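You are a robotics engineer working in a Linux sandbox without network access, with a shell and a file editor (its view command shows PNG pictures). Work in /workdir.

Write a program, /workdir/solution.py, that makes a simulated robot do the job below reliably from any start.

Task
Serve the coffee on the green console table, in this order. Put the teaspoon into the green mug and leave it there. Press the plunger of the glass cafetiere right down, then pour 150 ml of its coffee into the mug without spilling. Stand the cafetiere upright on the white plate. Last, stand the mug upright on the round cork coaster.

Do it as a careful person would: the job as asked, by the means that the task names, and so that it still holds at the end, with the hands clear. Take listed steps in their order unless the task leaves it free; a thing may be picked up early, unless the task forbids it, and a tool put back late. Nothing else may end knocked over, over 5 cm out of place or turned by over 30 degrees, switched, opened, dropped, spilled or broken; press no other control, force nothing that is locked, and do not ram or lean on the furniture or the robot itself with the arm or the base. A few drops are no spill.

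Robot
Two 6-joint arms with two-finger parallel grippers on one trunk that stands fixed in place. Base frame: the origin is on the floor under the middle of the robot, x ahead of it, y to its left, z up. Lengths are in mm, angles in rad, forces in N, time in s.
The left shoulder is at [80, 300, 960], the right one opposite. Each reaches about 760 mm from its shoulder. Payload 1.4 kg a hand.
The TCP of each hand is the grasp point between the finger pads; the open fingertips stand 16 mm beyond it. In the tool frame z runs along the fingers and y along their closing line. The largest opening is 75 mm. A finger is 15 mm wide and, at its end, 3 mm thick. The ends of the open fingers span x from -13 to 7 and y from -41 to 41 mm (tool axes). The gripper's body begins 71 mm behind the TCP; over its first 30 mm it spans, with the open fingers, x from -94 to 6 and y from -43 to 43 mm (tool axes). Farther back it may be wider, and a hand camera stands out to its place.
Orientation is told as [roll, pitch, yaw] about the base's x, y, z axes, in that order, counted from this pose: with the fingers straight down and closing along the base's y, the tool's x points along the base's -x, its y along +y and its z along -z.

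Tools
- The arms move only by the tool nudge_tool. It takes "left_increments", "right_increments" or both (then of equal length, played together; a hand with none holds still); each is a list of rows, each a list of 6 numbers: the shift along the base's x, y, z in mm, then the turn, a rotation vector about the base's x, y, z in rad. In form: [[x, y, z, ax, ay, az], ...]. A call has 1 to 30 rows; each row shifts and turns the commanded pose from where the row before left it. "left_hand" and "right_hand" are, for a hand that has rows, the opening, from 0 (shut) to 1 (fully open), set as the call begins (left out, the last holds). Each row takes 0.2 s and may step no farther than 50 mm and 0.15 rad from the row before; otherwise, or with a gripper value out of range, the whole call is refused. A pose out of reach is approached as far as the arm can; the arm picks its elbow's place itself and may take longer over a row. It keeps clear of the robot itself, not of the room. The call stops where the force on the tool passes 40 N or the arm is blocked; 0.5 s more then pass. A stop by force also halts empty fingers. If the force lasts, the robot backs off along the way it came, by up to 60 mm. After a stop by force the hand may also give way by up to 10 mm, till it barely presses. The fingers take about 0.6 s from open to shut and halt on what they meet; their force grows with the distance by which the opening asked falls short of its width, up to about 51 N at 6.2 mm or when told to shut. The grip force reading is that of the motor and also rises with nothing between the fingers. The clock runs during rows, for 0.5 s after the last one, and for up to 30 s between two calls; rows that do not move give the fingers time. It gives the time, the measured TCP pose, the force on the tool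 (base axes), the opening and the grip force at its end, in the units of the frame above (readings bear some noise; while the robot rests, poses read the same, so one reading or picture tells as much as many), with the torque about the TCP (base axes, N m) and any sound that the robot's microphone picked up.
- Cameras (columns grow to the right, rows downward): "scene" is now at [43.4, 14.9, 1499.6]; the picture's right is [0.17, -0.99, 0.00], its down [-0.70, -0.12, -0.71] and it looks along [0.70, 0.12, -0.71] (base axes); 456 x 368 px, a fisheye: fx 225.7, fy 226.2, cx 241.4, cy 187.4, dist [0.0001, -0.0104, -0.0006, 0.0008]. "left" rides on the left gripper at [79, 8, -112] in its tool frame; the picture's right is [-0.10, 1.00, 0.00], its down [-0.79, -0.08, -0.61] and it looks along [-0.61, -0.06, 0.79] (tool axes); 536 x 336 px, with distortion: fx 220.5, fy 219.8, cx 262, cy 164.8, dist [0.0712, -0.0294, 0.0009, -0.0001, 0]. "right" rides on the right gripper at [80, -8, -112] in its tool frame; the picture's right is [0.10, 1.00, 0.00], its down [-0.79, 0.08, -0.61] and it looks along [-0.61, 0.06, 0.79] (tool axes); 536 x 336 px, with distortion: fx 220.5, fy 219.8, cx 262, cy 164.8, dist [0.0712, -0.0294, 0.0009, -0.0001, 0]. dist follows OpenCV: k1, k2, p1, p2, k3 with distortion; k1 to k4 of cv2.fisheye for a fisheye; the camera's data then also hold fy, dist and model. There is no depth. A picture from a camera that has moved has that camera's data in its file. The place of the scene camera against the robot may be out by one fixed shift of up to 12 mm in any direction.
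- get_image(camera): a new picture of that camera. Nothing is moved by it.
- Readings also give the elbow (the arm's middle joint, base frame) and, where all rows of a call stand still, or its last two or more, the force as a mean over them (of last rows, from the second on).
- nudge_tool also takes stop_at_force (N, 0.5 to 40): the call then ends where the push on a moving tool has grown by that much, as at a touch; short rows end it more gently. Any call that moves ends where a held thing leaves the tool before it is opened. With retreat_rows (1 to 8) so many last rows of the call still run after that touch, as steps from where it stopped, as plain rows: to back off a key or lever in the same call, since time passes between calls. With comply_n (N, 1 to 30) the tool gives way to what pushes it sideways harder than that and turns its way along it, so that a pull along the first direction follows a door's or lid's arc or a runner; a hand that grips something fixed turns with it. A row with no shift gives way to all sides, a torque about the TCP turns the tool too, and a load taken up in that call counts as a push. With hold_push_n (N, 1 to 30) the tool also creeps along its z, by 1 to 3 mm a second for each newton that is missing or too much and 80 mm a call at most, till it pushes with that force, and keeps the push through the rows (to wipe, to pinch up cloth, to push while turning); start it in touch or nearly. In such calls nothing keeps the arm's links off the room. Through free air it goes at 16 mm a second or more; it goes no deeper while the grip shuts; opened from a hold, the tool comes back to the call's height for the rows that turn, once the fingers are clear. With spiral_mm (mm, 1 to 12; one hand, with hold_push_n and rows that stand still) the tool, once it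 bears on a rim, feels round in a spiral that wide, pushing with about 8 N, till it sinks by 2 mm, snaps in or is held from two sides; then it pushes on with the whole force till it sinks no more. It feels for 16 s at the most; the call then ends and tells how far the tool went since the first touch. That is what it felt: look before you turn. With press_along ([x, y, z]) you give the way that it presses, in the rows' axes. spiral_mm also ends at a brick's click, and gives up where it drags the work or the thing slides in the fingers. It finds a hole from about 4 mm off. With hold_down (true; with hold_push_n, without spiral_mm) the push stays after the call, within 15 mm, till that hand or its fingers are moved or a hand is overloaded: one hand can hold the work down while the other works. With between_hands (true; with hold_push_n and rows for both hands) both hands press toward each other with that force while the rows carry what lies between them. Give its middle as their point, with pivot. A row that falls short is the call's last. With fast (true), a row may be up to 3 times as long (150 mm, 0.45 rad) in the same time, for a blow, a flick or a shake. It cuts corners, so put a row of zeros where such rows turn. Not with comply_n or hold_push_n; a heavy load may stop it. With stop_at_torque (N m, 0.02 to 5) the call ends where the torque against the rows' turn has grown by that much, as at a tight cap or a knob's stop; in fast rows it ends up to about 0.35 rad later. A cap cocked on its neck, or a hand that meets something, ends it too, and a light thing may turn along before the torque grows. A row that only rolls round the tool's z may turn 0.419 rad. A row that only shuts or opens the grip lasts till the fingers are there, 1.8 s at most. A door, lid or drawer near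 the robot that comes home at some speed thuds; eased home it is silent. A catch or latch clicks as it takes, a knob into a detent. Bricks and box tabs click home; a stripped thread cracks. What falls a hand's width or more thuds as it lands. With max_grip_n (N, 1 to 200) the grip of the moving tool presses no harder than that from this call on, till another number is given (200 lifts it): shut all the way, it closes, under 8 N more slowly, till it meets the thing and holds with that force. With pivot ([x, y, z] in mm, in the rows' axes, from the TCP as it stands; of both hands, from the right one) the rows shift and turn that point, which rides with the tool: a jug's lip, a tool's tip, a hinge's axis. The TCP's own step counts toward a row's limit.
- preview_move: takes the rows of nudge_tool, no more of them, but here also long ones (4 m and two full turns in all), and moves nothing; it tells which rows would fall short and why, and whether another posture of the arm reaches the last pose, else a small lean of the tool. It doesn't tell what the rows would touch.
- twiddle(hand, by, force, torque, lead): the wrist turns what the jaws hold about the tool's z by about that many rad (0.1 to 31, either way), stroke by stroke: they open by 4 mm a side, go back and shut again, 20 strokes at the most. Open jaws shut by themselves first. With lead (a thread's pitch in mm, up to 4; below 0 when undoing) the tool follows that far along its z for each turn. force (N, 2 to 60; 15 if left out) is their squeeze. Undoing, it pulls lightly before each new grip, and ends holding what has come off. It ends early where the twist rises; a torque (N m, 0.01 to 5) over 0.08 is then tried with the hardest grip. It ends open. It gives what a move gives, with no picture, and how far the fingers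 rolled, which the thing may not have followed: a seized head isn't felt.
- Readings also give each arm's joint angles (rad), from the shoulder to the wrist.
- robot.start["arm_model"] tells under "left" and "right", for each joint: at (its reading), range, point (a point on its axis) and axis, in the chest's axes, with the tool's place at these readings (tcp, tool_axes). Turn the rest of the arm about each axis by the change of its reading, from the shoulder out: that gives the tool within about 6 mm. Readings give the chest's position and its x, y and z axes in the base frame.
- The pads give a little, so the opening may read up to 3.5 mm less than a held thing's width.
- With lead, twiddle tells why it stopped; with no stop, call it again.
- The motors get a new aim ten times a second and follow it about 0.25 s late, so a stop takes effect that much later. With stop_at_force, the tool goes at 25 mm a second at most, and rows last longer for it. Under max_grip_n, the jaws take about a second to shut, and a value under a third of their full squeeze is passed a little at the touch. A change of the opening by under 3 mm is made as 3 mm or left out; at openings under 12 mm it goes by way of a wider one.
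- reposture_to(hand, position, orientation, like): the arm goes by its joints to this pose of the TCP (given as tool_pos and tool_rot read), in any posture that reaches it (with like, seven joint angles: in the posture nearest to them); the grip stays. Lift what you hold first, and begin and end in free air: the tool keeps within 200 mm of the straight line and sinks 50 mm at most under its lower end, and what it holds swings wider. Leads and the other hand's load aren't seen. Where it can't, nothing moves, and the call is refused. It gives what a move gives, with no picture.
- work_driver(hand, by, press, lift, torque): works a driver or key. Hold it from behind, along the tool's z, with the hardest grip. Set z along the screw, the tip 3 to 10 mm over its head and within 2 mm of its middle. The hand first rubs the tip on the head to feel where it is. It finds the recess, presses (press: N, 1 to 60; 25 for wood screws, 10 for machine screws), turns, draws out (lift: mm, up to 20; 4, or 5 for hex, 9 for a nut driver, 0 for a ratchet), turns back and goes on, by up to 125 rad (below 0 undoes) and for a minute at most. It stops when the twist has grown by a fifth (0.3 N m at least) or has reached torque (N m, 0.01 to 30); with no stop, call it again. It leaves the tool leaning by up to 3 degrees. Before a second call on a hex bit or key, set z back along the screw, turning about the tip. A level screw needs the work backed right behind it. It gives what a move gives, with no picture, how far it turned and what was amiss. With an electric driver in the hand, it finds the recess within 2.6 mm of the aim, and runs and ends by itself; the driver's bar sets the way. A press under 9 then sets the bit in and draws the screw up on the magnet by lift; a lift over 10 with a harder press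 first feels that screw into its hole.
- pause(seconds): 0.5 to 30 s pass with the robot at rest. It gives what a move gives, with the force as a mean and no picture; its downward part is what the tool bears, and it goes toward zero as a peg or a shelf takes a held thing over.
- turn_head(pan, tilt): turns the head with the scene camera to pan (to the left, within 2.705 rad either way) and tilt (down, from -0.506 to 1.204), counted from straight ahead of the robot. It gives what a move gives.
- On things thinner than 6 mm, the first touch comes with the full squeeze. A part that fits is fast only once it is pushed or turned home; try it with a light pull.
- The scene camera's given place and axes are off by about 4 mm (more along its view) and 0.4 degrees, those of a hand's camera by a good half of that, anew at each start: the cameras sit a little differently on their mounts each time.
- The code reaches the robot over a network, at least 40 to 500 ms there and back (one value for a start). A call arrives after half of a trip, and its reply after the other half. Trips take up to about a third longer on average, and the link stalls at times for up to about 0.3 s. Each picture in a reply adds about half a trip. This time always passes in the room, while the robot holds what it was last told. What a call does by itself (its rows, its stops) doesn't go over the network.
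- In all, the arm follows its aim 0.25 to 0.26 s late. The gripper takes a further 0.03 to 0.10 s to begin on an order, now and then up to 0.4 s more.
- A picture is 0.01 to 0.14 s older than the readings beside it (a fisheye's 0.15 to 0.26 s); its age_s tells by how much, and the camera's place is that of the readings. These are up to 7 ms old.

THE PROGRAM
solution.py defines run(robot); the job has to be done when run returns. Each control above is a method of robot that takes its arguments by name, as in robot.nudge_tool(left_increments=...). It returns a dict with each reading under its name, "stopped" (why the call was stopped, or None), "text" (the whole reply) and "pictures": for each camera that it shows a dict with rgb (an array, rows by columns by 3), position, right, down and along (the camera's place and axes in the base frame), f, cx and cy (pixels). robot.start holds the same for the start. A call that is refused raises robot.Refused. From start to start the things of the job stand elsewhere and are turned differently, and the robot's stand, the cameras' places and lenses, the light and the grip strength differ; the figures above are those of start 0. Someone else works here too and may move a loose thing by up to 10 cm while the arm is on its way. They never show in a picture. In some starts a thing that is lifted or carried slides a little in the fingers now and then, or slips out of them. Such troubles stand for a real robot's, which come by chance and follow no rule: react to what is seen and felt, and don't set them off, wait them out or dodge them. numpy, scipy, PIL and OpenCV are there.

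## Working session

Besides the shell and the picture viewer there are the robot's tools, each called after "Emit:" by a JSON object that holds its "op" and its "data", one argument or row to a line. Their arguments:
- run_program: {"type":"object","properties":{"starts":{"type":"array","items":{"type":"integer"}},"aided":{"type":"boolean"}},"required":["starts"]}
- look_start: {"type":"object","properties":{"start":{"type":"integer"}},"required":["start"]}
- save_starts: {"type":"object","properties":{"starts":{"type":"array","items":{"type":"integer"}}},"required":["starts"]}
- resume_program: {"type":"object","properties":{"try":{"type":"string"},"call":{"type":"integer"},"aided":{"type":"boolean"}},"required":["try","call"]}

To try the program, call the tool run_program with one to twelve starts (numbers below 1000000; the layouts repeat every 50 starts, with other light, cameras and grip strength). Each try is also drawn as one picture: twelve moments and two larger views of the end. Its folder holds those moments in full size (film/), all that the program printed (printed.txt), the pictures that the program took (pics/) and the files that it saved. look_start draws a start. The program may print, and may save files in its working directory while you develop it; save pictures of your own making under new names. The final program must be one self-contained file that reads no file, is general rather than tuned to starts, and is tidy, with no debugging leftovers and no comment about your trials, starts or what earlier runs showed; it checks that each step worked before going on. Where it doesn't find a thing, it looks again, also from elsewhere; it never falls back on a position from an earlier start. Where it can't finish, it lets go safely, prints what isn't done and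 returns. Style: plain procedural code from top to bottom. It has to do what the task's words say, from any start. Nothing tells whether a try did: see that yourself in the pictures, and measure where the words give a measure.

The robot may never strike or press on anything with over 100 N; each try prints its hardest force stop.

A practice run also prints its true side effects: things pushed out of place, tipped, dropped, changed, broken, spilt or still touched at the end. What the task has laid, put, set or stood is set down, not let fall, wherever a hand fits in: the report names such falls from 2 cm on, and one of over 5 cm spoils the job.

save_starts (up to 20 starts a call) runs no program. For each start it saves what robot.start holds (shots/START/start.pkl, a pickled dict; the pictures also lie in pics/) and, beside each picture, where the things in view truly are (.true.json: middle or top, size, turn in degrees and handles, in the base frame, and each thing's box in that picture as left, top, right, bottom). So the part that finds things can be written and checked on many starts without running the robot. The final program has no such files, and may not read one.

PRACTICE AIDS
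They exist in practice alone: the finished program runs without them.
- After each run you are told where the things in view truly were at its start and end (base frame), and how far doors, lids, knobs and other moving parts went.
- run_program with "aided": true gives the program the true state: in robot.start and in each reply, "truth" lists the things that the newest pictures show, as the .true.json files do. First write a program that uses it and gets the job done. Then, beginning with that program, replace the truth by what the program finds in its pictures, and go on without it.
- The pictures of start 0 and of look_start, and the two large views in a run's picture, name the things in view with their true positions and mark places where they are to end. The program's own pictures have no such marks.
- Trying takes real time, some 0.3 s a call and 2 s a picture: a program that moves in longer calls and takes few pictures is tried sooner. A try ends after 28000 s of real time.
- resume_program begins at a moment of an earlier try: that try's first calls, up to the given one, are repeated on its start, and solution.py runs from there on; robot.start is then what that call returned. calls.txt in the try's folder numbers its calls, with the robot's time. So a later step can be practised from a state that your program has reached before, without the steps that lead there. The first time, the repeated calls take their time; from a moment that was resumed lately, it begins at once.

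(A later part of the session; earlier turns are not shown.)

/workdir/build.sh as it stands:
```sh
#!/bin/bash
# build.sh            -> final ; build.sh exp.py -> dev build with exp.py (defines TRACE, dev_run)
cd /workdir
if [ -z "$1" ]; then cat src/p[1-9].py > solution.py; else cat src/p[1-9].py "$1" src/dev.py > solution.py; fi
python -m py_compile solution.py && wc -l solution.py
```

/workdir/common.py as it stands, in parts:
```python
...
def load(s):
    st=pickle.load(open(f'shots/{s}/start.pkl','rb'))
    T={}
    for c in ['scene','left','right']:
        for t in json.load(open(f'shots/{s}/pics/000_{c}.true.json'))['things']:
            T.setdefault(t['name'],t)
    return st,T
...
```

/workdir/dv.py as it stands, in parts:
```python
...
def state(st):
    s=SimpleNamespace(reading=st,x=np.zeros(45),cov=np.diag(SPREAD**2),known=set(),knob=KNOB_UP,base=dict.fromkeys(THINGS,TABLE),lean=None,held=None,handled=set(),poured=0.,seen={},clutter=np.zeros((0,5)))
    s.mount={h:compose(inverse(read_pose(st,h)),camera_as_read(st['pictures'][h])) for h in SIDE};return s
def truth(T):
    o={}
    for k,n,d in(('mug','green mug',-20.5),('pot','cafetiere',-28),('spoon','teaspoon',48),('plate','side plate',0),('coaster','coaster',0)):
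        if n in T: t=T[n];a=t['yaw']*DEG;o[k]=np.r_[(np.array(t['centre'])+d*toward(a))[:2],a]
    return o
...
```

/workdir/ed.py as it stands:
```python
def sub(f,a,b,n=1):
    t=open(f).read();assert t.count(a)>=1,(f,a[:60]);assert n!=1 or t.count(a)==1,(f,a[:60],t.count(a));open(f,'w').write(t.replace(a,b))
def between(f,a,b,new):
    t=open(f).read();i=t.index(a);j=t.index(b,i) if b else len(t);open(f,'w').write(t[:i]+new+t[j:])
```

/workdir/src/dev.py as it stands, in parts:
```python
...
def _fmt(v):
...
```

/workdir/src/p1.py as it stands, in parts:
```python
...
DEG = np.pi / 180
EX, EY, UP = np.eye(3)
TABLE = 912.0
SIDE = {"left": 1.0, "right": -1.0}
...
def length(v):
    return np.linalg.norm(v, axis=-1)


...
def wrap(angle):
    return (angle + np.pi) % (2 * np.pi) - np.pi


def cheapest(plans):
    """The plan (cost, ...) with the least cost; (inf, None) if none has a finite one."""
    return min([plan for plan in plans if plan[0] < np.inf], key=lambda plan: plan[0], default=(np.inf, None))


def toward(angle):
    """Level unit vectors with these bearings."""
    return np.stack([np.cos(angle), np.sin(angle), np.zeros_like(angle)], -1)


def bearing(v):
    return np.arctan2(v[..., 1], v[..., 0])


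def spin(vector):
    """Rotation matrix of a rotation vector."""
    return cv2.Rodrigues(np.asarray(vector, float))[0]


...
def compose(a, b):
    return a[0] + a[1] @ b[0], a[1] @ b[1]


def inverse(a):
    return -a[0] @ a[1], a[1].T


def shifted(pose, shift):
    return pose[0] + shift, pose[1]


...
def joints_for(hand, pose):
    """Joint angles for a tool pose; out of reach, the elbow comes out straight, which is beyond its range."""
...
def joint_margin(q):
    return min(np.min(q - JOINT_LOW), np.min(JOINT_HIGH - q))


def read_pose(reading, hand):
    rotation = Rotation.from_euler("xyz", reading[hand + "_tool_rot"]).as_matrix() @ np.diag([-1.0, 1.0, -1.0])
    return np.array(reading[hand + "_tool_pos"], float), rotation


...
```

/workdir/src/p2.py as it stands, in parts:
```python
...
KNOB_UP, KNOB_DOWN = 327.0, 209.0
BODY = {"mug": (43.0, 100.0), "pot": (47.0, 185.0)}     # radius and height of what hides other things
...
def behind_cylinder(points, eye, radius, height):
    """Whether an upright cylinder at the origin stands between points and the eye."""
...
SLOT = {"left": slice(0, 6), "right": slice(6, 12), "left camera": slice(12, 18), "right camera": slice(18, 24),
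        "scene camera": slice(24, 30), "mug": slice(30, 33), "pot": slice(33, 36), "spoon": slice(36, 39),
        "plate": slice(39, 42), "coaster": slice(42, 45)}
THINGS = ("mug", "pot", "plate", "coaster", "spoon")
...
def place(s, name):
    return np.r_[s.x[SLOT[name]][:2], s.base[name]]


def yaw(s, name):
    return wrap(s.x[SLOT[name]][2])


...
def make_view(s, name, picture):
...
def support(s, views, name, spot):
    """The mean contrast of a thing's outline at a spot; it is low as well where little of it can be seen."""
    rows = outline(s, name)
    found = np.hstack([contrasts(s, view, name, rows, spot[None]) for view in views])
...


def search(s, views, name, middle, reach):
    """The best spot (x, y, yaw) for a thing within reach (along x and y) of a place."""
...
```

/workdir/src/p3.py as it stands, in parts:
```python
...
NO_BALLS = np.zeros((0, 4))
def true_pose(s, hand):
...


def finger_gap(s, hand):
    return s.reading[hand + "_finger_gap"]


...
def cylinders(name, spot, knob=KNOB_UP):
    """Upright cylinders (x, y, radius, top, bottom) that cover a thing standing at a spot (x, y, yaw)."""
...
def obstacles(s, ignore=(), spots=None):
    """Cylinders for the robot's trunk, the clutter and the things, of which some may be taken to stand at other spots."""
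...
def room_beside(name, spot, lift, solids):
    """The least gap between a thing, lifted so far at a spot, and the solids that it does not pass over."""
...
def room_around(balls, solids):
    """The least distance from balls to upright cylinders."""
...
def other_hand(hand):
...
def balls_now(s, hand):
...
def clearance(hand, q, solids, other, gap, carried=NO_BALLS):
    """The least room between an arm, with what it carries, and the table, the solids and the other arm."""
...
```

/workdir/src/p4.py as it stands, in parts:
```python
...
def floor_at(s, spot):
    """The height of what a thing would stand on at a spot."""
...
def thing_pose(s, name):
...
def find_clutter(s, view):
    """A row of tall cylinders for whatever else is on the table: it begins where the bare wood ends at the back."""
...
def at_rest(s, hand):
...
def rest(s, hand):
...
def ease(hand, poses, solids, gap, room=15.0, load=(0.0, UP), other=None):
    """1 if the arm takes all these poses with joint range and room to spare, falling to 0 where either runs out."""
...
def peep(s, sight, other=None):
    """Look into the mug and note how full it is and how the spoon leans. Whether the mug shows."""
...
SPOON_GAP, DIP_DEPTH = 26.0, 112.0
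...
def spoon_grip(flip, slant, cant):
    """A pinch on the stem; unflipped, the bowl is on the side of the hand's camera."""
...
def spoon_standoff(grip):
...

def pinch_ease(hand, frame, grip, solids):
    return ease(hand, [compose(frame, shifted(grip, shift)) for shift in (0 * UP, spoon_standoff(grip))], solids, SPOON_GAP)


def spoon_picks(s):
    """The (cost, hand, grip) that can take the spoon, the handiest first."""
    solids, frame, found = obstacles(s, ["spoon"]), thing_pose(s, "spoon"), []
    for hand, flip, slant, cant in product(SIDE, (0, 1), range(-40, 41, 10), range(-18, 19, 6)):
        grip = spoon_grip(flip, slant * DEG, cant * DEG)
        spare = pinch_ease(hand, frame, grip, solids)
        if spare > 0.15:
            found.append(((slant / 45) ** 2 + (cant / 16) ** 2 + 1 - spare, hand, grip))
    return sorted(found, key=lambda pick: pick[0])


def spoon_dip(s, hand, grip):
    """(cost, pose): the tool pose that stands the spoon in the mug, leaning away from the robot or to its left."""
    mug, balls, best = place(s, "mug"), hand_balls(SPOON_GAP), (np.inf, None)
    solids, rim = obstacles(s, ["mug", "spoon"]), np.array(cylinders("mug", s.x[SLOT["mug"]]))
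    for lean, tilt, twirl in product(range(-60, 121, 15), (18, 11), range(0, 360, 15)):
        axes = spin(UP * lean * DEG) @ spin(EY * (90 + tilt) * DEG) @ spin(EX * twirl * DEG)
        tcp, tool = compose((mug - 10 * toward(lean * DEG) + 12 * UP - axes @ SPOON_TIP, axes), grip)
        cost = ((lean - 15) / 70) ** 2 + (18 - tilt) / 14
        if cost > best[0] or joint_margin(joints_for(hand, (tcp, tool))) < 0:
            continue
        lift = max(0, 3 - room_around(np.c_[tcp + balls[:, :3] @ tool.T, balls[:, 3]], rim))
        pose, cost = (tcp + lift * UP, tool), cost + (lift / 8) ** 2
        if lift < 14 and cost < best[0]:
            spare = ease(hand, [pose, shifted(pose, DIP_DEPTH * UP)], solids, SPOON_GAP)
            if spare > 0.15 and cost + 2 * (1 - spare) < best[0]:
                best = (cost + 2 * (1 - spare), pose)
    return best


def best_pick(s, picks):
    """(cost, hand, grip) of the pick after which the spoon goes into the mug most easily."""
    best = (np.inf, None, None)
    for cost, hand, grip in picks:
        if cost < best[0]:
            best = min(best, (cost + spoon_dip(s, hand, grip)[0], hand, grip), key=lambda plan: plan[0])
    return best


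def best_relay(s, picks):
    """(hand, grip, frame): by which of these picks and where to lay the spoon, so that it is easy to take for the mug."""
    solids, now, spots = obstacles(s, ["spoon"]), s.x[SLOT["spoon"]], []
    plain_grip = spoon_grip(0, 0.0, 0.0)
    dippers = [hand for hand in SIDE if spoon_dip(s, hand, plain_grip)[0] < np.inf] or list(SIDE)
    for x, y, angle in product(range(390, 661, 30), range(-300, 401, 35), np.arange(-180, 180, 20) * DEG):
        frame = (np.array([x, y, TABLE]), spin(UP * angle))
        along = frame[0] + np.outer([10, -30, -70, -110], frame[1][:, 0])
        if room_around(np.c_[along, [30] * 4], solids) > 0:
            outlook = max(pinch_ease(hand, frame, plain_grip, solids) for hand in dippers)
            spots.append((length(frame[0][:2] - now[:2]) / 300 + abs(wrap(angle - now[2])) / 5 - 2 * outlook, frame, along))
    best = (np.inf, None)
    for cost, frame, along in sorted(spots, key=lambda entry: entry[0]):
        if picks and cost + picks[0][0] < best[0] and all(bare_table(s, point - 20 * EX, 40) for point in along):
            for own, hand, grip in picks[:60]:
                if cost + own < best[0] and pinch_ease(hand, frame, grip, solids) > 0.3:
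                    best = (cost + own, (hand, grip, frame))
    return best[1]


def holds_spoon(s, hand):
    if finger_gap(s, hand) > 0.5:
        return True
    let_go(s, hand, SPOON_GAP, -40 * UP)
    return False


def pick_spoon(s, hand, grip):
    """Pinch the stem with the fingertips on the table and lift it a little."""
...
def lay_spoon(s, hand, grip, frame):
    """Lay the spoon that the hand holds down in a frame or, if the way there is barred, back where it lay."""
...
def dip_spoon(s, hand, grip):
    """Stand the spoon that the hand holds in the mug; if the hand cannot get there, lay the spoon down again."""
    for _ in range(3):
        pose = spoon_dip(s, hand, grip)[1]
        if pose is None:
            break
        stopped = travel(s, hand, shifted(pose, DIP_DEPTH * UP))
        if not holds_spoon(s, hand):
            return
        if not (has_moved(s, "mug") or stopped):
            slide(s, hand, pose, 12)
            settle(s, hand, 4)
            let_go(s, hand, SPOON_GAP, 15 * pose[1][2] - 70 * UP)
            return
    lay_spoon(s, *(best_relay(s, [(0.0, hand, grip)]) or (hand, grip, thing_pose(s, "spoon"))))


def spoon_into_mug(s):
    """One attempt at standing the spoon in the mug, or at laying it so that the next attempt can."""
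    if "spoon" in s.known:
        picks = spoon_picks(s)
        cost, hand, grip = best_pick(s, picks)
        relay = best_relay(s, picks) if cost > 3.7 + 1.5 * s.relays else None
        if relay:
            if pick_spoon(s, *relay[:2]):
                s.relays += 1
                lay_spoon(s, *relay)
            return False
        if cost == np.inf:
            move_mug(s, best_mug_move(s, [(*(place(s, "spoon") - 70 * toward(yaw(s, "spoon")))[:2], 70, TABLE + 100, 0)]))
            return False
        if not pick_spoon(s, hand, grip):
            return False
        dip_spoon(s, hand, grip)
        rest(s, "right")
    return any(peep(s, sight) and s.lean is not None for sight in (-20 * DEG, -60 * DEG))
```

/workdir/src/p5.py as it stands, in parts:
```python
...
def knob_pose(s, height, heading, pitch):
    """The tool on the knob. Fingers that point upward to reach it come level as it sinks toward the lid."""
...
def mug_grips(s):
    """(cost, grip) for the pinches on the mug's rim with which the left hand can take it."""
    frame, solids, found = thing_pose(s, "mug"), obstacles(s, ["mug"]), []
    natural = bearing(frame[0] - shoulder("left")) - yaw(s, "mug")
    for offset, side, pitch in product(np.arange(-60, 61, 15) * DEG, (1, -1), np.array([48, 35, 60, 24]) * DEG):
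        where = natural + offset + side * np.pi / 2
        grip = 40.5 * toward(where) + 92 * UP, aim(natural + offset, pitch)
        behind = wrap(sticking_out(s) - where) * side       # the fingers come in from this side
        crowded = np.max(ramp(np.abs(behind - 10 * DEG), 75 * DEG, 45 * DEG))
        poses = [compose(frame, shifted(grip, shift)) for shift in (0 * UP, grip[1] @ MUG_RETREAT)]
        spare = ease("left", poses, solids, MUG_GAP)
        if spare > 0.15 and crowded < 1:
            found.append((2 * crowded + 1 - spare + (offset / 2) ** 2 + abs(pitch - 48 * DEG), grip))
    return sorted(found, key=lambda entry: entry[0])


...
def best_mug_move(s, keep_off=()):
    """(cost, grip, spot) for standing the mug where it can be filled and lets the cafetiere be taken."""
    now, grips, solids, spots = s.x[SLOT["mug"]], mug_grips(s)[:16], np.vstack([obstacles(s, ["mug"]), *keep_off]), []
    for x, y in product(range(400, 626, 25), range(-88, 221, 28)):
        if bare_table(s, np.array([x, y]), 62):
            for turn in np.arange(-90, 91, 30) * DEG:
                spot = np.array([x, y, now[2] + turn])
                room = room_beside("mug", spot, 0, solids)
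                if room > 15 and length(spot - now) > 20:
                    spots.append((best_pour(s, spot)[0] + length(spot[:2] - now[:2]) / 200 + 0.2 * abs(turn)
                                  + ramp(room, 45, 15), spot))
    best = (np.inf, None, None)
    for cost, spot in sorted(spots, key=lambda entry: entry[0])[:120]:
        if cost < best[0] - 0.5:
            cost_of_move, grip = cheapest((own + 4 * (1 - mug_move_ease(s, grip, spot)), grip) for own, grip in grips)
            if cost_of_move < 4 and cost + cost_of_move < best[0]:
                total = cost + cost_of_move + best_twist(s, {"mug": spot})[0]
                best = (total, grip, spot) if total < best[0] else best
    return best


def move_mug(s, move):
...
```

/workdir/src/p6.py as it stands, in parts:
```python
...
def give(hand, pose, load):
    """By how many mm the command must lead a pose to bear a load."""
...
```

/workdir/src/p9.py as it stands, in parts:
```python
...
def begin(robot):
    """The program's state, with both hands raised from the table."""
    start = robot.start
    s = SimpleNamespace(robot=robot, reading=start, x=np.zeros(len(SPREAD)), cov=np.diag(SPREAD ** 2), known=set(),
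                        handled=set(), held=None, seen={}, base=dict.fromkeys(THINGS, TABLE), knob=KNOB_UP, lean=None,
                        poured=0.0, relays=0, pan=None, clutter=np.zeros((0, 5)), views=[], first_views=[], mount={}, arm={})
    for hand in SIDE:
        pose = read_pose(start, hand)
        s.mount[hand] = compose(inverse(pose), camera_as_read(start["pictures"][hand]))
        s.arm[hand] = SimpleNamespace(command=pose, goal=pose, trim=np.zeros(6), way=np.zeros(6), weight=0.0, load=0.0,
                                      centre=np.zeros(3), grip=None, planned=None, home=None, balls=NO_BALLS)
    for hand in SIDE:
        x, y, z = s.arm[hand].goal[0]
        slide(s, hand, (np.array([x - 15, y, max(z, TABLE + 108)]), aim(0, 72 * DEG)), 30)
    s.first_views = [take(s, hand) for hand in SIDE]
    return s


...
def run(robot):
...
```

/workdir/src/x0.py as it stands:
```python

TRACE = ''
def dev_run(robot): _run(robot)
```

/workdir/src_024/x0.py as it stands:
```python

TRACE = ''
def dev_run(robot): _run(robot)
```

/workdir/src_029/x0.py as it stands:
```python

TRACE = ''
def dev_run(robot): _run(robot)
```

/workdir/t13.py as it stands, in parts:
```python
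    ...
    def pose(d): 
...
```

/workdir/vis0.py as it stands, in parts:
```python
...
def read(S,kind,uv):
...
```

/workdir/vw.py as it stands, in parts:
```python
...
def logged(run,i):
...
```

View /workdir/v/a.png

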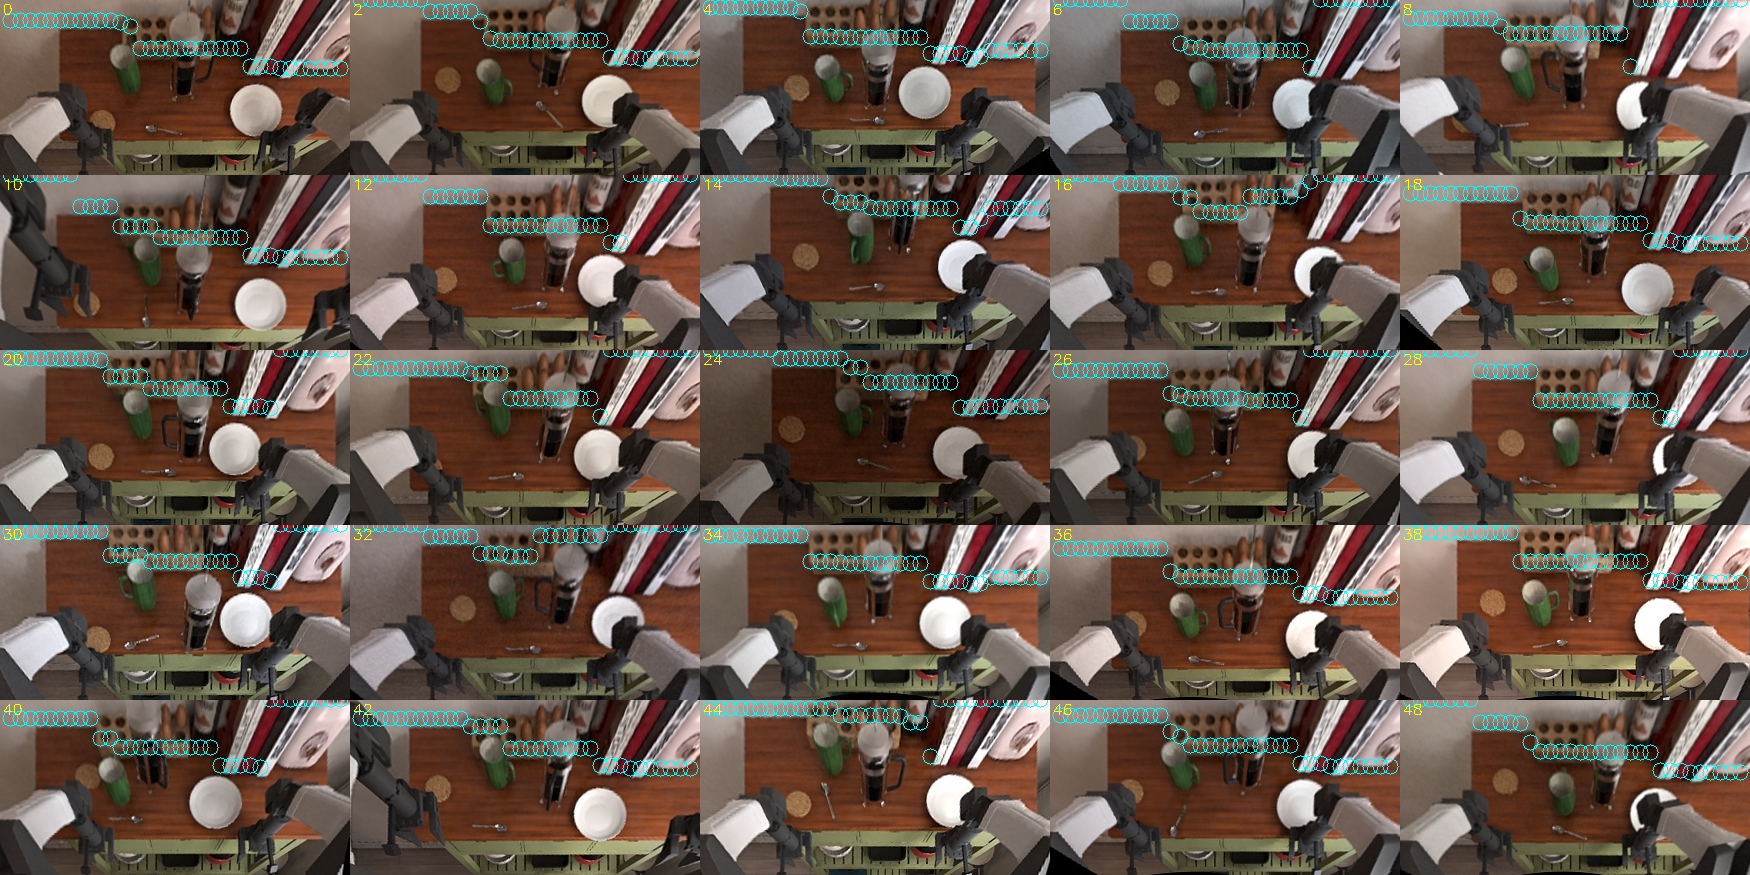

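```bash
cd /workdir; cat > e2.py <<'E'
from ed import *
between('src/p4.py','    other = wood < 0.5\n','    other = grey_opening','''    table, other = wood > 0.5, wood < 0.5
    for x, y, radius, top, _ in (part for name in s.known for part in cylinders(name, s.x[SLOT[name]], s.knob)):
        local, eye = points - [x, y, 0], camera[0] - [x, y, 0]
        table |= length(local[..., :2]) < radius + 10
        other &= ~table & ~behind_cylinder(local, eye, radius + 10, top + 10)
    front, (right, left) = np.argmax(table.mean(0) > 0.4), np.flatnonzero(table.sum(1) > 30)[[0, -1]]
''')
E
python e2.py
cat > sim.py <<'E'
# kinematic whole-program simulation with stubbed vision.  sim.py "range(50)" [chaos seed]
exec(open('/workdir/dv.py').read());exec(open('/workdir/src/p9.py').read())
import traceback,os
VERB=int(os.environ.get('V',0))
class W: pass
def table_shift(T):
    for k,y in(('middle',-140),('left',176),('right',-457)):
        if k+' console drawer' in T: c=T[k+' console drawer']['centre'];return np.array([c[0]-547,c[1]-y])
def foot_at(y):
    y=y-W.sh[1]
    return W.sh[0]+np.select([y>460,y>215,y>-235,y>-450,y>-740],[999,830,710,635,670],999)
def true_clutter():
    ys=np.arange(-660,680,40.);return np.array([(min(920,foot_at(y-18),foot_at(y+18))+35,y,35,TABLE+240,0) for y in ys])
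def bare_table(s,m,r):
    P=m[:2]+np.vstack([k*r*toward(np.arange(12)*np.pi/6)[:,:2] for k in(.5,1)])
    ok=(P[:,0]>380+W.sh[0])&(P[:,0]<foot_at(P[:,1]))&(P[:,1]<460+W.sh[1])
    for n,rr in(('plate',100),('coaster',50)): ok&=length(P-W.T[n][:2])>rr
    return ok.mean()>.85
def note(*a):
    W.notes.append(' '.join(map(str,a)))
    if VERB: print(*a,flush=True)
def setr(s,hand,pose,gap=None):
    r=s.reading=dict(s.reading);r[hand+'_tool_pos']=pose[0];r[hand+'_tool_rot']=Rotation.from_matrix(pose[1]@np.diag([-1.,1,-1])).as_euler('xyz');r['stopped']=None
    if gap is not None: r[hand+'_finger_gap']=gap
def true_solids(s,ign):
    t=SimpleNamespace(known=set(W.T)-({'spoon'} if W.lean is not None or W.held=='spoon' else set()),x=s.x,knob=W.knob,lean=W.lean,clutter=true_clutter())
    return obstacles(t,ign,W.T)
def follow(s,hand,poses,weights=None,**o):
    arm=s.arm[hand];caller=[f.name for f in traceback.extract_stack()][::-1];trav='travel' in caller[:2]
    if hand+'_hand' in o: setr(s,hand,read_pose(s.reading,hand),75*o[hand+'_hand'])
    near=min(('mug','pot','spoon'),key=lambda n:min(length((p[0][:2]-W.T[n][:2]+(70*toward(W.T[n][2])[:2] if n=='spoon' else 0))) for p in(poses[-1],arm.goal)))
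    ign=[] if trav else [near]+(['spoon'] if 'dip_spoon' in caller else [])
    if W.held and W.hand==hand: ign.append(W.held)
    sol=true_solids(s,ign);oth=balls_now(s,other_hand(hand));who=[c for c in caller if c not in('follow','slide','haul','settle','g')][:2]
    worst=500;jm=9
    for p in poses:
        q=joints_for(hand,p);jm=min(jm,joint_margin(q));c=clearance(hand,q,sol,oth,finger_gap(s,hand),arm.balls if trav else NO_BALLS)
        if W.held in BODY and W.hand==hand:
            f=compose(p,inverse(arm.grip))
            if f[1][2,2]>.99 and 'set_down' not in caller: c=min(c,room_beside(W.held,np.r_[f[0][:2],bearing(f[1][:,0])],f[0][2]-TABLE,sol)+0)
        worst=min(worst,c)
    if worst<0 or jm<-.02: note('!%s<%s %s c%.0f j%.2f'%(*who,hand[0],worst,jm))
    if trav and len(poses)>45: note('long%d'%len(poses))
    W.rows+=len(poses);arm.goal=poses[-1];arm.weight=arm.weight if weights is None else weights[-1]
    lag=give(hand,poses[-1],(arm.weight,arm.centre)) if arm.weight>0 else 0
    if lag>78 and 'set_down' not in caller: note('lag%.0f<%s'%(lag,who[0]))
    setr(s,hand,poses[-1])
    if W.held and W.hand==hand:
        f=compose(poses[-1],W.inhand);W.T[W.held]=np.r_[f[0][:2],bearing(f[1][:,0]) if W.held=='spoon' else bearing(f[1][:,1])-np.pi/2];W.tilt=np.arccos(f[1][2,2]);W.f=f
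        if W.chaos and W.slips and W.rng.random()<.12 and (W.held=='spoon' or W.tilt<.2) and 'set_down' not in caller and free(s,W.held,W.T[W.held]):
            note('SLIP',W.held);W.slips-=1;W.T[W.held]=W.T[W.held]+W.rng.normal(0,[4,4,.15]);W.held=None;setr(s,hand,poses[-1],0);return 'left'
    if trav and W.chaos and W.shoves and W.rng.random()<.12 and not(W.held=='pot' and W.ml<100):
        for _ in range(20):
            n=W.rng.choice([k for k in THINGS if k!=W.held and(k!='spoon' or W.lean is None)]);sp=W.T[n]+np.r_[W.rng.uniform(40,100)*toward(W.rng.uniform(0,7))[:2],0]
            if free(s,n,sp,15) and free(s,n,W.T[n]) and min(room_around(balls_now(s,h),np.array(cylinders(n,sp,W.knob))) for h in SIDE)>15:
                note('SHOVE',n,(sp-W.T[n])[:2].round());W.T[n]=sp;W.shoves-=1;break
def free(s,n,sp,room=0):
    c=np.array(cylinders(n,sp));return room_beside(n,sp,0,true_solids(s,[n]))>room and (c[:,0]-c[:,2]).min()>380+W.sh[0] and (c[:,1]+c[:,2]).max()<460+W.sh[1]
def set_fingers(s,hand,gap):
    p=true_pose(s,hand);c=[f.name for f in traceback.extract_stack()]
    if gap==0:
        n='spoon' if 'pick_spoon' in c else 'mug' if 'lift_mug' in c else 'pot'
        if length((W.T[n]-s.x[SLOT[n]])[:2])<12:
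            gap={'spoon':7,'mug':7,'pot':12}[n]
            if 'take_knob' in c: gap=24;W.k0=bearing(p[1][:,2])
            else: W.held,W.hand=n,hand;W.inhand=compose(inverse(p),(np.r_[W.T[n][:2],s.base[n]],spin(UP*W.T[n][2])))
    else:
        if 'twist_pot' in c and finger_gap(s,hand)==24: W.T['pot']=W.T['pot']+[0,0,wrap(bearing(p[1][:,2])-W.k0)]
        if W.held=='spoon' and W.f[1][2,0]<-.7: W.lean=bearing(-W.f[1][:,0])-W.T['mug'][2]
        elif W.held=='spoon' and p[0][2]>TABLE+40: note('!DROP spoon')
        W.held=None
    setr(s,hand,p,gap);return gap
def see(s,n): s.x[SLOT[n]]=W.T[n]+W.rng.normal(0,[1,1,.02])*W.chaos;s.known.add(n)
def off(s,n): return length((W.T[n]-s.x[SLOT[n]])[:2])
def survey(s):
    for h in SIDE: rest(s,h)
    for h in SIDE:
        if not at_rest(s,h): note('!NOREST',h)
    s.known=set();s.handled=set();W.surveys+=1
    for n in THINGS:
        if n!='spoon' or W.lean is None: see(s,n)
    for n in BODY: s.base[n]=floor_at(s,s.x[SLOT[n]])
    s.clutter=true_clutter();s.views=W.views;return True
def take(s,c): return None
def undisturbed(s): return all(off(s,n)<15 for n in s.known)
def measure(s,v,n): return off(s,n)<15
def has_moved(s,n):
    if off(s,n)<15: return False
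    see(s,n);return True
def check_grip(s,h): pass
def mug_in_view(s,v): return place(s,'mug')
def spoon_lean(s,v,m): return None if W.lean is None else W.lean+W.T['mug'][2]
def coffee_in_mug(s,v,m): return W.ml
def watch_pour(s): s.poured=W.ml=max(W.ml,(W.tilt/DEG-62)*18);return True
def push_home(s,hand,h,p):
    follow(s,hand,[knob_pose(s,k,h,p) for k in np.linspace(s.knob,KNOB_DOWN,8)]);W.knob=KNOB_DOWN;return 118
def knob_height(s,v): return W.knob
def traced(name,fmt=None):
    f=globals()[name]
    def g(s,*a,**k):
        t0=time.time();r=f(s,*a,**k);m=fmt(s,a,r) if fmt else name
        if m: note(m)
        if time.time()-t0>8 and name=='travel': note('slow%d'%(time.time()-t0))
        return r
    globals()[name]=g
traced('travel',lambda s,a,r:r and '!travel '+r);traced('lay_spoon',lambda s,a,r:'relay');traced('move_mug',lambda s,a,r:'move%.1f'%a[0][0]);traced('twist_pot',lambda s,a,r:'tw%.0f'%(a[0]/DEG)+('' if r else '!'))
traced('peeping_pose',lambda s,a,r:'!nopeep' if r is None else None);traced('low_way',lambda s,a,r:'!nolow' if r is None else None);traced('plate_spot',lambda s,a,r:'!noplate' if r is None else 'pl%.0f'%(r[2]/DEG))
def simulate(i,seed):
    st,T=load(i);W.T=truth(T);W.sh=table_shift(T);W.lean=W.held=None;W.knob=KNOB_UP;W.ml=W.rows=W.surveys=0;W.notes=[];W.chaos=seed>0;W.rng=np.random.default_rng(seed*100+i);W.slips=2;W.shoves=1
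    s0=state(st);s0.reading=dict(st,left_finger_gap=0);v=make_view(s0,'left',st['pictures']['left']);W.views=[None,v]
    rb=SimpleNamespace(start=st,pause=lambda **k:W.s.reading)
    b=begin
    def bb(r): W.s=b(r);return W.s
    globals()['begin']=bb;t0=time.time()
    try: run(rb)
    except Exception: note('EXC',traceback.format_exc()[-500:])
    globals()['begin']=b
    ok=W.lean is not None and abs(W.ml-150)<12 and length((W.T['pot']-W.T['plate'])[:2])<20 and length((W.T['mug']-W.T['coaster'])[:2])<15
    n=[];[n.append(k) for k in W.notes if not n or n[-1]!=k]
    print('%2d'%i,'ok' if ok else 'FAIL','r%d s%d %ds'%(W.rows,W.surveys,time.time()-t0),'|'.join(n)[:400],flush=True)
if __name__=='__main__':
    for i in eval(sys.argv[1]): simulate(i,int(sys.argv[2]) if len(sys.argv)>2 else 0)
E
export OMP_NUM_THREADS=1 OPENBLAS_NUM_THREADS=1; python sim.py "[0,43]" & python sim.py "[14,40]"; wait
```

```text
 0 ok r736 s7 10s move0.9|pl-40|!let_go<release r c-155 j0.36|!let_go<release l c-83 j0.88
14 ok r833 s8 16s move1.4|tw88|pl-50|!let_go<release r c-155 j0.47|!let_go<release l c-84 j0.76
43 ok r921 s9 14s relay|move1.1|tw34|pl-50|!let_go<release r c-155 j0.42|!let_go<release l c-83 j0.41
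40 ok r766 s8 9s move1.4|tw41|pl-40|!let_go<release r c-155 j0.66|!let_go<release l c-83 j0.61<string>:191: UserWarning: Gimbal lock detected. Setting third angle to zero since it is not possible to uniquely determine all angles.
<string>:42: UserWarning: Gimbal lock detected. Setting third angle to zero since it is not possible to uniquely determine all angles.
<string>:44: UserWarning: Gimbal lock detected. Setting third angle to zero since it is not possible to uniquely determine all angles.
<string>:191: UserWarning: Gimbal lock detected. Setting third angle to zero since it is not possible to uniquely determine all angles.
<string>:42: UserWarning: Gimbal lock detected. Setting third angle to zero since it is not possible to uniquely determine all angles.
<string>:44: UserWarning: Gimbal lock detected. Setting third angle to zero since it is not possible to uniquely determine all angles.
/workdir/sim.py:49: RuntimeWarning: invalid value encountered in arccos
  f=compose(poses[-1],W.inhand);W.T[W.held]=np.r_[f[0][:2],bearing(f[1][:,0]) if W.held=='spoon' else bearing(f[1][:,1])-np.pi/2];W.tilt=np.arccos(f[1][2,2]);W.f=f
```

```bash
cd /workdir; export OMP_NUM_THREADS=1 OPENBLAS_NUM_THREADS=1; sed -i "s/if f\[1\]\[2,2\]>.99 and 'set_down' not in caller:/if f[1][2,2]>.99 and 'set_down' not in caller and 'let_go' not in caller:/; s/^import traceback,os/import traceback,os,warnings;warnings.simplefilter('ignore')/" sim.py; python sim.py "range(0,50,2)" > v/s0.txt 2>&1 & python sim.py "range(1,50,2)" > v/s1.txt 2>&1; wait; sort -n v/s0.txt v/s1.txt | cut -c1-220
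```

```text
 0 ok r736 s7 11s move0.9|pl-40
Not done: the teaspoon is not in the mug; the plunger is not pressed down; the 150 ml are not poured; the cafetiere is not on the plate; the mug is not on the coaster.
 1 ok r720 s7 10s tw-71|pl-50
 2 ok r1026 s10 19s relay|move3.0|tw-167|tw-87|pl-40
 3 ok r817 s8 11s move2.7|tw-74|pl-40
 4 ok r820 s8 9s move2.7|tw-85|pl-40
 5 ok r825 s8 15s !pick_spoon<spoon_into_mug l c4 j-0.08|!travel<dip_spoon l c11 j-0.06|move2.0|tw-102|pl-40
 6 ok r731 s7 8s tw-43|pl-40
 7 ok r833 s8 11s move2.0|tw-75|pl-40
 8 ok r866 s9 11s move2.2|tw172|tw92|pl-40
 9 ok r742 s7 9s move1.8|pl-50
10 ok r730 s7 9s tw73|pl-50
11 ok r819 s8 16s relay|move0.8|pl-50
12 ok r772 s7 7s tw-86|pl-40
13 ok r824 s8 17s relay|move1.2|pl-50
14 ok r833 s8 15s move1.4|tw88|pl-50
15 ok r718 s7 6s tw54|pl-40
16 ok r825 s8 14s move3.6|tw-79|pl-50
17 ok r835 s8 13s move1.7|tw70|pl-40
18 ok r778 s8 10s tw-127|tw-47|pl-40
19 ok r893 s9 18s relay|move1.8|tw-46|pl-40
20 ok r895 s9 15s move2.5|tw167|tw87|pl-40
21 ok r824 s8 10s move2.4|tw-90|pl-50
22 ok r861 s9 23s move1.8|tw-96|tw-16|pl-40
23 ok r717 s7 12s move1.7|pl-40
24 FAIL r675 s8 32s relay
25 ok r758 s7 11s move1.0|pl-50
26 ok r840 s9 16s relay|move1.4|tw-60|pl-50
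27 ok r688 s7 8s move0.7|pl-40
28 ok r729 s7 6s tw-72|pl-50
29 ok r719 s7 6s move1.8|pl-40
30 ok r811 s8 13s move1.9|tw-102|pl-40
31 ok r805 s8 12s move2.4|tw73|pl-40
32 ok r900 s9 18s move2.3|tw171|tw91|pl-50
33 ok r816 s8 15s relay|move1.1|pl-50
34 ok r906 s9 13s move2.0|tw-107|tw-27|pl-40
35 ok r792 s8 11s move2.5|tw-83|pl-40
36 ok r894 s9 12s move2.7|tw153|tw73|pl-50
37 ok r688 s7 8s move1.1|pl-40
38 ok r810 s8 10s move2.1|tw-86|pl-50
39 ok r861 s9 16s move1.8|tw-118|tw-38|pl-50
40 ok r766 s8 8s move1.4|tw41|pl-40
41 ok r989 s10 30s relay|move2.1|tw163|tw83|pl-40
42 ok r792 s8 16s move3.6|tw86|pl-40
43 ok r921 s9 13s relay|move1.1|tw34|pl-50
44 ok r833 s8 11s relay|move2.9|pl-40
45 ok r825 s8 13s move1.8|tw56|pl-40
46 ok r864 s9 17s move3.9|tw143|tw63|pl-40
47 ok r792 s8 11s move1.4|tw56|pl-40
48 ok r799 s8 9s tw-94|tw-14|pl-50
49 ok r889 s9 16s move2.4|tw144|tw64|pl-40
```

```bash
cd /workdir; export OMP_NUM_THREADS=1 OPENBLAS_NUM_THREADS=1; cat > t15.py <<'E'
exec(open('/workdir/sim.py').read().split("if __name__")[0])
exec(open('/workdir/src/dev.py').read().split("def _fmt")[1].split("_depth =")[0].join(["def _fmt",""]))
for n in sys.argv[3].split(','): traced(n,lambda s,a,r,n=n:n+' '+' '.join(map(_fmt,a))+' -> '+_fmt(r))
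VERB=1;simulate(int(sys.argv[1]),int(sys.argv[2]))
print({k:(v/[1,1,DEG]).round() for k,v in W.T.items()},W.sh)
E
python t15.py 24 0 best_pick,best_relay,pick_spoon,dip_spoon,peep 2>&1 | cut -c1-250| head -30;  python t15.py 5 0 best_pick,best_relay,pick_spoon,dip_spoon 2>&1 | cut -c1-250 | head -6
```

```text
best_pick _ -> (5.61,left,<[-62.   5.  16.] h-120 p69 r62>)
best_relay _ -> (right,<[-75.   2.  17.] h-10 p59 r-12>,<[510. -55. 912.] h0 p-90 r80>)
pick_spoon right <[-75.   2.  17.] h-10 p59 r-12> -> True
relay
best_pick _ -> (inf,None,None)
best_relay _ -> (right,<[-81.   0.  17.] h-0 p60 r-0>,<[510. -55. 912.] h0 p-90 r80>)
pick_spoon right <[-81.   0.  17.] h-0 p60 r-0> -> True
relay
best_pick _ -> (inf,None,None)
best_relay _ -> (right,<[-81.   0.  17.] h-0 p60 r-0>,<[510. -55. 912.] h0 p-90 r80>)
pick_spoon right <[-81.   0.  17.] h-0 p60 r-0> -> True
relay
best_pick _ -> (inf,None,None)
best_relay _ -> (right,<[-81.   0.  17.] h-0 p60 r-0>,<[510. -55. 912.] h0 p-90 r80>)
pick_spoon right <[-81.   0.  17.] h-0 p60 r-0> -> True
relay
best_pick _ -> (inf,None,None)
best_relay _ -> (right,<[-81.   0.  17.] h-0 p60 r-0>,<[510. -55. 912.] h0 p-90 r80>)
pick_spoon right <[-81.   0.  17.] h-0 p60 r-0> -> True
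relay
best_pick _ -> (inf,None,None)
best_relay _ -> (right,<[-81.   0.  17.] h-0 p60 r-0>,<[510. -55. 912.] h0 p-90 r80>)
pick_spoon right <[-81.   0.  17.] h-0 p60 r-0> -> True
relay
best_pick _ -> (inf,None,None)
best_relay _ -> (right,<[-81.   0.  17.] h-0 p60 r-0>,<[510. -55. 912.] h0 p-90 r80>)
pick_spoon right <[-81.   0.  17.] h-0 p60 r-0> -> True
relay
best_pick _ -> (inf,None,None)
best_relay _ -> (right,<[-81.   0.  17.] h-0 p60 r-0>,<[510. -55. 912.] h0 p-90 r80>)
best_pick _ -> (3.64,left,<[-69.   5.  15.] h-90 p72 r90>)
!pick_spoon<spoon_into_mug l c4 j-0.08
pick_spoon left <[-69.   5.  15.] h-90 p72 r90> -> True
!travel<dip_spoon l c11 j-0.06
dip_spoon left <[-69.   5.  15.] h-90 p72 r90> -> None
move2.0
```

```bash
cd /workdir; cat > e2.py <<'E'
from ed import *
between('src/p4.py','def pinch_ease','def spoon_dip','''def pinch_ease(hand, frame, grip, solids):
    poses = [compose(frame, shifted(grip, shift)) for shift in (0 * UP, 25 * UP, spoon_standoff(grip))]
    return ease(hand, poses, solids, SPOON_GAP)


def spoon_grips(slants, cants):
    """(cost, hand, grip) for pinches with these slants and cants in degrees; the plain one is the safest."""
    return [((slant / 40) ** 2 + (cant / 16) ** 2, hand, spoon_grip(flip, slant * DEG, cant * DEG))
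            for hand, flip, slant, cant in product(SIDE, (0, 1), slants, cants)]


def spoon_picks(s):
    """The (cost, hand, grip) that can take the spoon, the handiest first."""
    solids, frame, found = obstacles(s, ["spoon"]), thing_pose(s, "spoon"), []
    for cost, hand, grip in spoon_grips(range(-40, 41, 10), range(-18, 19, 6)):
        spare = pinch_ease(hand, frame, grip, solids)
        if spare > 0.15:
            found.append((cost + 1 - spare, hand, grip))
    return by_cost(found)


''')
between('src/p4.py','def best_pick','def holds_spoon','''def best_pick(s, picks):
    """(cost, hand, grip) of the pick after which the spoon goes into the mug most easily."""
    best = (np.inf, None, None)
    for cost, hand, grip in picks:
        if cost < best[0]:
            best = by_cost([best, (cost + spoon_dip(s, hand, grip)[0], hand, grip)])[0]
    return best


def best_relay(s, picks):
    """(cost, hand, grip, frame): by which of these picks and where to lay the spoon, so that it is easy to take for the mug."""
    solids, now, spots = obstacles(s, ["spoon"]), s.x[SLOT["spoon"]], []
    dips = by_cost((cost + spoon_dip(s, hand, grip)[0], hand, grip) for cost, hand, grip in spoon_grips((-20, 0, 20), [0]))
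    for x, y, angle in product(range(390, 661, 30), range(-300, 401, 35), np.arange(-180, 180, 20) * DEG):
        frame = (np.array([x, y, TABLE]), spin(UP * angle))
        along, outlook = frame[0] + np.outer([10, -30, -70, -110], frame[1][:, 0]), 9.0      # that of one more relay
        if room_around(np.c_[along, [30] * 4], solids) > 0:
            for cost, hand, grip in dips:
                spare = pinch_ease(hand, frame, grip, solids) if cost < outlook else 0
                outlook = min(outlook, cost + 2 * (1 - spare)) if spare > 0.3 else outlook
            spots.append((length(frame[0][:2] - now[:2]) / 300 + abs(wrap(angle - now[2])) / 5 + outlook, frame, along))
    best = (np.inf, None, None, None)
    for cost, frame, along in by_cost(spots):
        if picks and cost + picks[0][0] < best[0] and all(bare_table(s, point - 20 * EX, 40) for point in along):
            for own, hand, grip in picks[:60]:
                if cost + own < best[0] and pinch_ease(hand, frame, grip, solids) > 0.3:
                    best = (cost + own, hand, grip, frame)
    return best


''')
sub('src/p4.py','''    lay_spoon(s, *(best_relay(s, [(0.0, hand, grip)]) or (hand, grip, thing_pose(s, "spoon"))))''',
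'''    lay_spoon(s, hand, grip, best_relay(s, [(0.0, hand, grip)])[3] or thing_pose(s, "spoon"))''')
between('src/p4.py','''        relay = best_relay(s, picks) if''','''        if cost == np.inf:''','''        relay = best_relay(s, picks) if cost > 3.5 else (np.inf,)
        if relay[0] + 1.0 + s.relays < min(cost, 10.0):
            if pick_spoon(s, *relay[1:3]):
                s.relays += 1
                lay_spoon(s, *relay[1:])
            return False
''')
between('src/p1.py','def cheapest','def toward','''def by_cost(plans):
    """Plans (cost, ...), the cheapest first."""
    return sorted(plans, key=lambda plan: plan[0])


def cheapest(plans):
    """The cheapest of some plans (cost, what); (inf, None) if none has a finite cost."""
    return by_cost([(np.inf, None), *plans])[0]


''')
sub('src/p5.py','return sorted(found, key=lambda entry: entry[0])','return by_cost(found)')
sub('src/p5.py','sorted(spots, key=lambda entry: entry[0])[:120]','by_cost(spots)[:120]')
sub('src/p4.py','''outlook = frame[0] + np.outer([10, -30, -70, -110], frame[1][:, 0]), 9.0      # that of one more relay''','''outlook = frame[0] + np.outer([10, -30, -70, -110], frame[1][:, 0]), 9.0      # where no grip will do''')
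E
python e2.py; export OMP_NUM_THREADS=1 OPENBLAS_NUM_THREADS=1
sed -i "s/^def simulate/traced('best_pick',lambda s,a,r:'P%.1f'%r[0]);traced('best_relay',lambda s,a,r:'R%.1f'%r[0])\ndef simulate/" sim.py
python sim.py "range(0,50,2)" > v/s0.txt 2>&1 & python sim.py "range(1,50,2)" > v/s1.txt 2>&1; wait; sort -n v/s0.txt v/s1.txt | sed -E 's/\|(move|tw|pl)[^|]*//g' | cut -c1-220 | paste - -
```

```text
 0 ok r736 s7 10s P0.6	 1 ok r720 s7 10s P2.6
 2 ok r1096 s11 40s Pinf|R9.4|Pinf|R3.0|relay|P1.2	 3 ok r817 s8 10s P0.7
 4 ok r820 s8 8s P1.0	 5 ok r898 s9 19s P5.7|R3.7|relay|P0.6
 6 ok r730 s7 7s P2.3	 7 ok r833 s8 11s P1.2
 8 ok r866 s9 14s P0.1	 9 ok r742 s7 9s P0.2
10 ok r730 s7 11s P3.0	11 ok r835 s8 20s P5.9|R1.8|relay|P0.6
12 ok r772 s7 9s P1.4	13 ok r824 s8 19s P5.4|R1.8|relay|P0.3
14 ok r833 s8 16s P1.6	15 ok r718 s7 7s P0.8
16 ok r825 s8 16s P1.2	17 ok r835 s8 14s P1.4
18 ok r778 s8 7s P1.7	19 ok r845 s8 18s P6.3|R9.8
20 ok r895 s9 13s P0.8	21 ok r824 s8 9s P0.9
22 ok r861 s9 16s P0.9	23 ok r717 s7 12s P1.8
24 ok r927 s9 15s P6.3|R4.2|relay|P1.1	25 ok r758 s7 7s P3.4
26 ok r835 s9 18s P4.3|R1.1|relay|P0.5	27 ok r688 s7 6s P0.1
28 ok r729 s7 6s P0.2	29 ok r719 s7 5s P0.5
30 ok r811 s8 12s P0.8	31 ok r805 s8 9s P0.7
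32 ok r900 s9 14s P1.4	33 ok r811 s8 15s P5.1|R1.0|relay|P0.5
34 ok r906 s9 10s P1.4	35 ok r792 s8 9s P0.7
36 ok r885 s9 11s P0.5	37 ok r688 s7 6s P0.2
38 ok r810 s8 8s P0.9	39 ok r861 s9 13s P0.2
40 ok r766 s8 7s P0.5	41 ok r989 s10 28s Pinf|R1.8|relay|P0.3
42 ok r792 s8 14s P0.2	43 ok r921 s9 16s P7.8|R4.4|relay|P1.0
44 ok r833 s8 14s Pinf|R2.8|relay|P1.3	45 ok r825 s8 12s P0.9
46 ok r864 s9 18s P1.0	47 ok r792 s8 11s P0.5
48 ok r799 s8 8s P0.8	49 ok r889 s9 16s P1.0
```

```bash
cd /workdir; cat > e2.py <<'E'
from ed import *
between('src/p4.py','def spoon_into_mug',None,'''def spoon_into_mug(s):
    """One attempt at standing the spoon in the mug, or at laying it or moving the mug so that the next attempt can."""
    if "spoon" in s.known:
        picks = spoon_picks(s)
        cost, hand, grip = best_pick(s, picks)
        relay = best_relay(s, picks) if cost > 3.5 else (np.inf,)
        if relay[0] + 1.0 + s.detours < min(cost, 10.0):
            if pick_spoon(s, *relay[1:3]):
                s.detours += 1
                lay_spoon(s, *relay[1:])
            return False
        if cost > 5.0 + 3 * s.detours:
            s.detours, stem = s.detours + 1, place(s, "spoon") - 70 * toward(yaw(s, "spoon"))
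            move_mug(s, best_mug_move(s, [(*stem[:2], 70, TABLE + 100, 0)]))
            return False
        if not pick_spoon(s, hand, grip):
            return False
        dip_spoon(s, hand, grip)
        rest(s, "right")
    return any(peep(s, sight) and s.lean is not None for sight in (-20 * DEG, -60 * DEG))
''')
sub('src/p9.py','relays=0','detours=0')
E
python e2.py; export OMP_NUM_THREADS=1 OPENBLAS_NUM_THREADS=1
python sim.py "[19]"; python sim.py "range(0,50,2)" 1 > v/s0.txt 2>&1 & python sim.py "range(1,50,2)" 1 > v/s1.txt 2>&1; wait; sort -n v/s0.txt v/s1.txt | grep -E 'FAIL|!|lag|slow|long|EXC|Error' | cut -c1-330; cat v/s0.txt v/s1.txt | grep -c " ok "
```

```text
19 ok r986 s10 26s P6.3|R9.8|move4.3|P6.3|R2.5|relay|P0.8|move1.5|tw-46|pl-40
11 ok r952 s10 30s P6.0|R1.8|SLIP spoon|!travel left|relay|P2.6|SHOVE plate [ -9. -77.]|move0.8|SLIP mug|move0.8|pl-60
18 ok r800 s9 10s P1.2|SHOVE mug [-60.  41.]|tw-130!|tw-127|tw-46|pl-40
21 ok r869 s9 12s P0.8|move2.4|SHOVE coaster [-14. -85.]|tw-92!|tw-90|pl-50
38 ok r879 s9 13s P0.7|SHOVE mug [85. 41.]|!lift_mug<move_mug l c-8 j0.42|!lift_mug<move_mug l c-18 j0.43|SLIP mug|move2.8|!lift_mug<move_mug l c-8 j0.38|!lift_mug<move_mug l c-18 j0.39|move3.2|tw-85|pl-50
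50
```

```bash
cd /workdir; export OMP_NUM_THREADS=1 OPENBLAS_NUM_THREADS=1; cat > t16.py <<'E'
exec(open('/workdir/vw.py').read().split('\nif __name__')[0])
for r in ('029_start40','029_start0','023_start5','024_start2'):
    V,_=pickle.load(open(f'/workdir/runs/{r}/views.pkl','rb'))
    R=[k for k,v in enumerate(V) if v[0]=='scene' and abs(v[2]['left_tool_pos'][1]-410)<50 and abs(v[2]['right_tool_pos'][1]+410)<50 and k+2<len(V) and V[k+1][0]=='left']
    s,v=logged(r,R[1]);s.known|={'mug','pot'};C=find_clutter(s,v)
    for i in R:
        s,v=logged(r,i);vs=[v]+[logged(r,i+k)[1] for k in(1,2)];s.known|={'mug','pot'};s.clutter=C
        d=length((place(s,'mug')-place(s,'coaster'))[:2]);here=support(s,vs,'coaster',s.x[SLOT['coaster']]);sp=search(s,vs,'coaster',(540,0),(220,540))
        print(r,i,'d %.0f here %.2f'%(d,here),'best',(sp-s.x[SLOT['coaster']])[:2].round(),'%.2f'%support(s,vs,'coaster',sp))
E
python t16.py
```

```text
029_start40 2 d 0 here 0.00 best [665. 338.] 0.25
029_start40 12 d 150 here 0.40 best [5. 5.] 0.47
029_start40 19 d 151 here 0.48 best [2. 4.] 0.53
029_start40 25 d 278 here 0.50 best [5. 2.] 0.58
029_start40 31 d 273 here 0.59 best [ 2. -2.] 0.61
029_start40 66 d 273 here 0.51 best [-1.  0.] 0.52
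029_start40 69 d 270 here 0.63 best [-1. -1.] 0.63
029_start40 78 d 0 here 0.31 best [-1. -2.] 0.32
029_start40 84 d 3 here 0.13 best [-209. -868.] 0.21
029_start40 87 d 0 here 0.23 best [ 3. -1.] 0.28
029_start0 2 d 0 here 0.00 best [458. 290.] 0.35
029_start0 12 d 187 here 0.64 best [-3. -4.] 0.79
029_start0 19 d 188 here 0.81 best [-2. -1.] 0.83
029_start0 25 d 210 here 0.85 best [-1.  0.] 0.85
029_start0 62 d 212 here 0.78 best [-1.  0.] 0.81
029_start0 65 d 213 here 0.88 best [-1.  0.] 0.89
029_start0 71 d 216 here 0.81 best [-4.  2.] 0.88
029_start0 80 d 0 here 0.22 best [-3. -1.] 0.28
023_start5 0 d 0 here 0.00 best [598. 295.] 0.46
023_start5 9 d 148 here 0.77 best [-3. -0.] 0.79
023_start5 16 d 149 here 0.76 best [-0. -0.] 0.77
023_start5 25 d 216 here 0.69 best [-1.  2.] 0.74
023_start5 31 d 224 here 0.73 best [-1.  0.] 0.73
023_start5 56 d 225 here 0.63 best [ 3. -2.] 0.71
023_start5 59 d 225 here 0.75 best [0. 0.] 0.75
023_start5 68 d 1 here 0.24 best [-6. -0.] 0.32
024_start2 0 d 0 here 0.00 best [637. 303.] 0.35
024_start2 6 d 192 here 0.50 best [1. 0.] 0.50
024_start2 12 d 193 here 0.52 best [-1.  2.] 0.53
024_start2 18 d 193 here 0.54 best [-2.  1.] 0.55
024_start2 27 d 193 here 0.54 best [0. 1.] 0.55
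024_start2 34 d 194 here 0.54 best [-1.  0.] 0.55
024_start2 43 d 269 here 0.60 best [-1.  2.] 0.64
024_start2 49 d 268 here 0.65 best [-1.  2.] 0.65
024_start2 55 d 268 here 0.64 best [-2. -1.] 0.64
024_start2 61 d 268 here 0.66 best [-2.  1.] 0.65
024_start2 89 d 269 here 0.38 best [14. -7.] 0.42
024_start2 92 d 270 here 0.66 best [-1.  0.] 0.67
024_start2 101 d 1 here 0.07 best [-8. -2.] 0.18
```

```bash
cd /workdir; ./build.sh src/x0.py
```

```text
1862 solution.py
```

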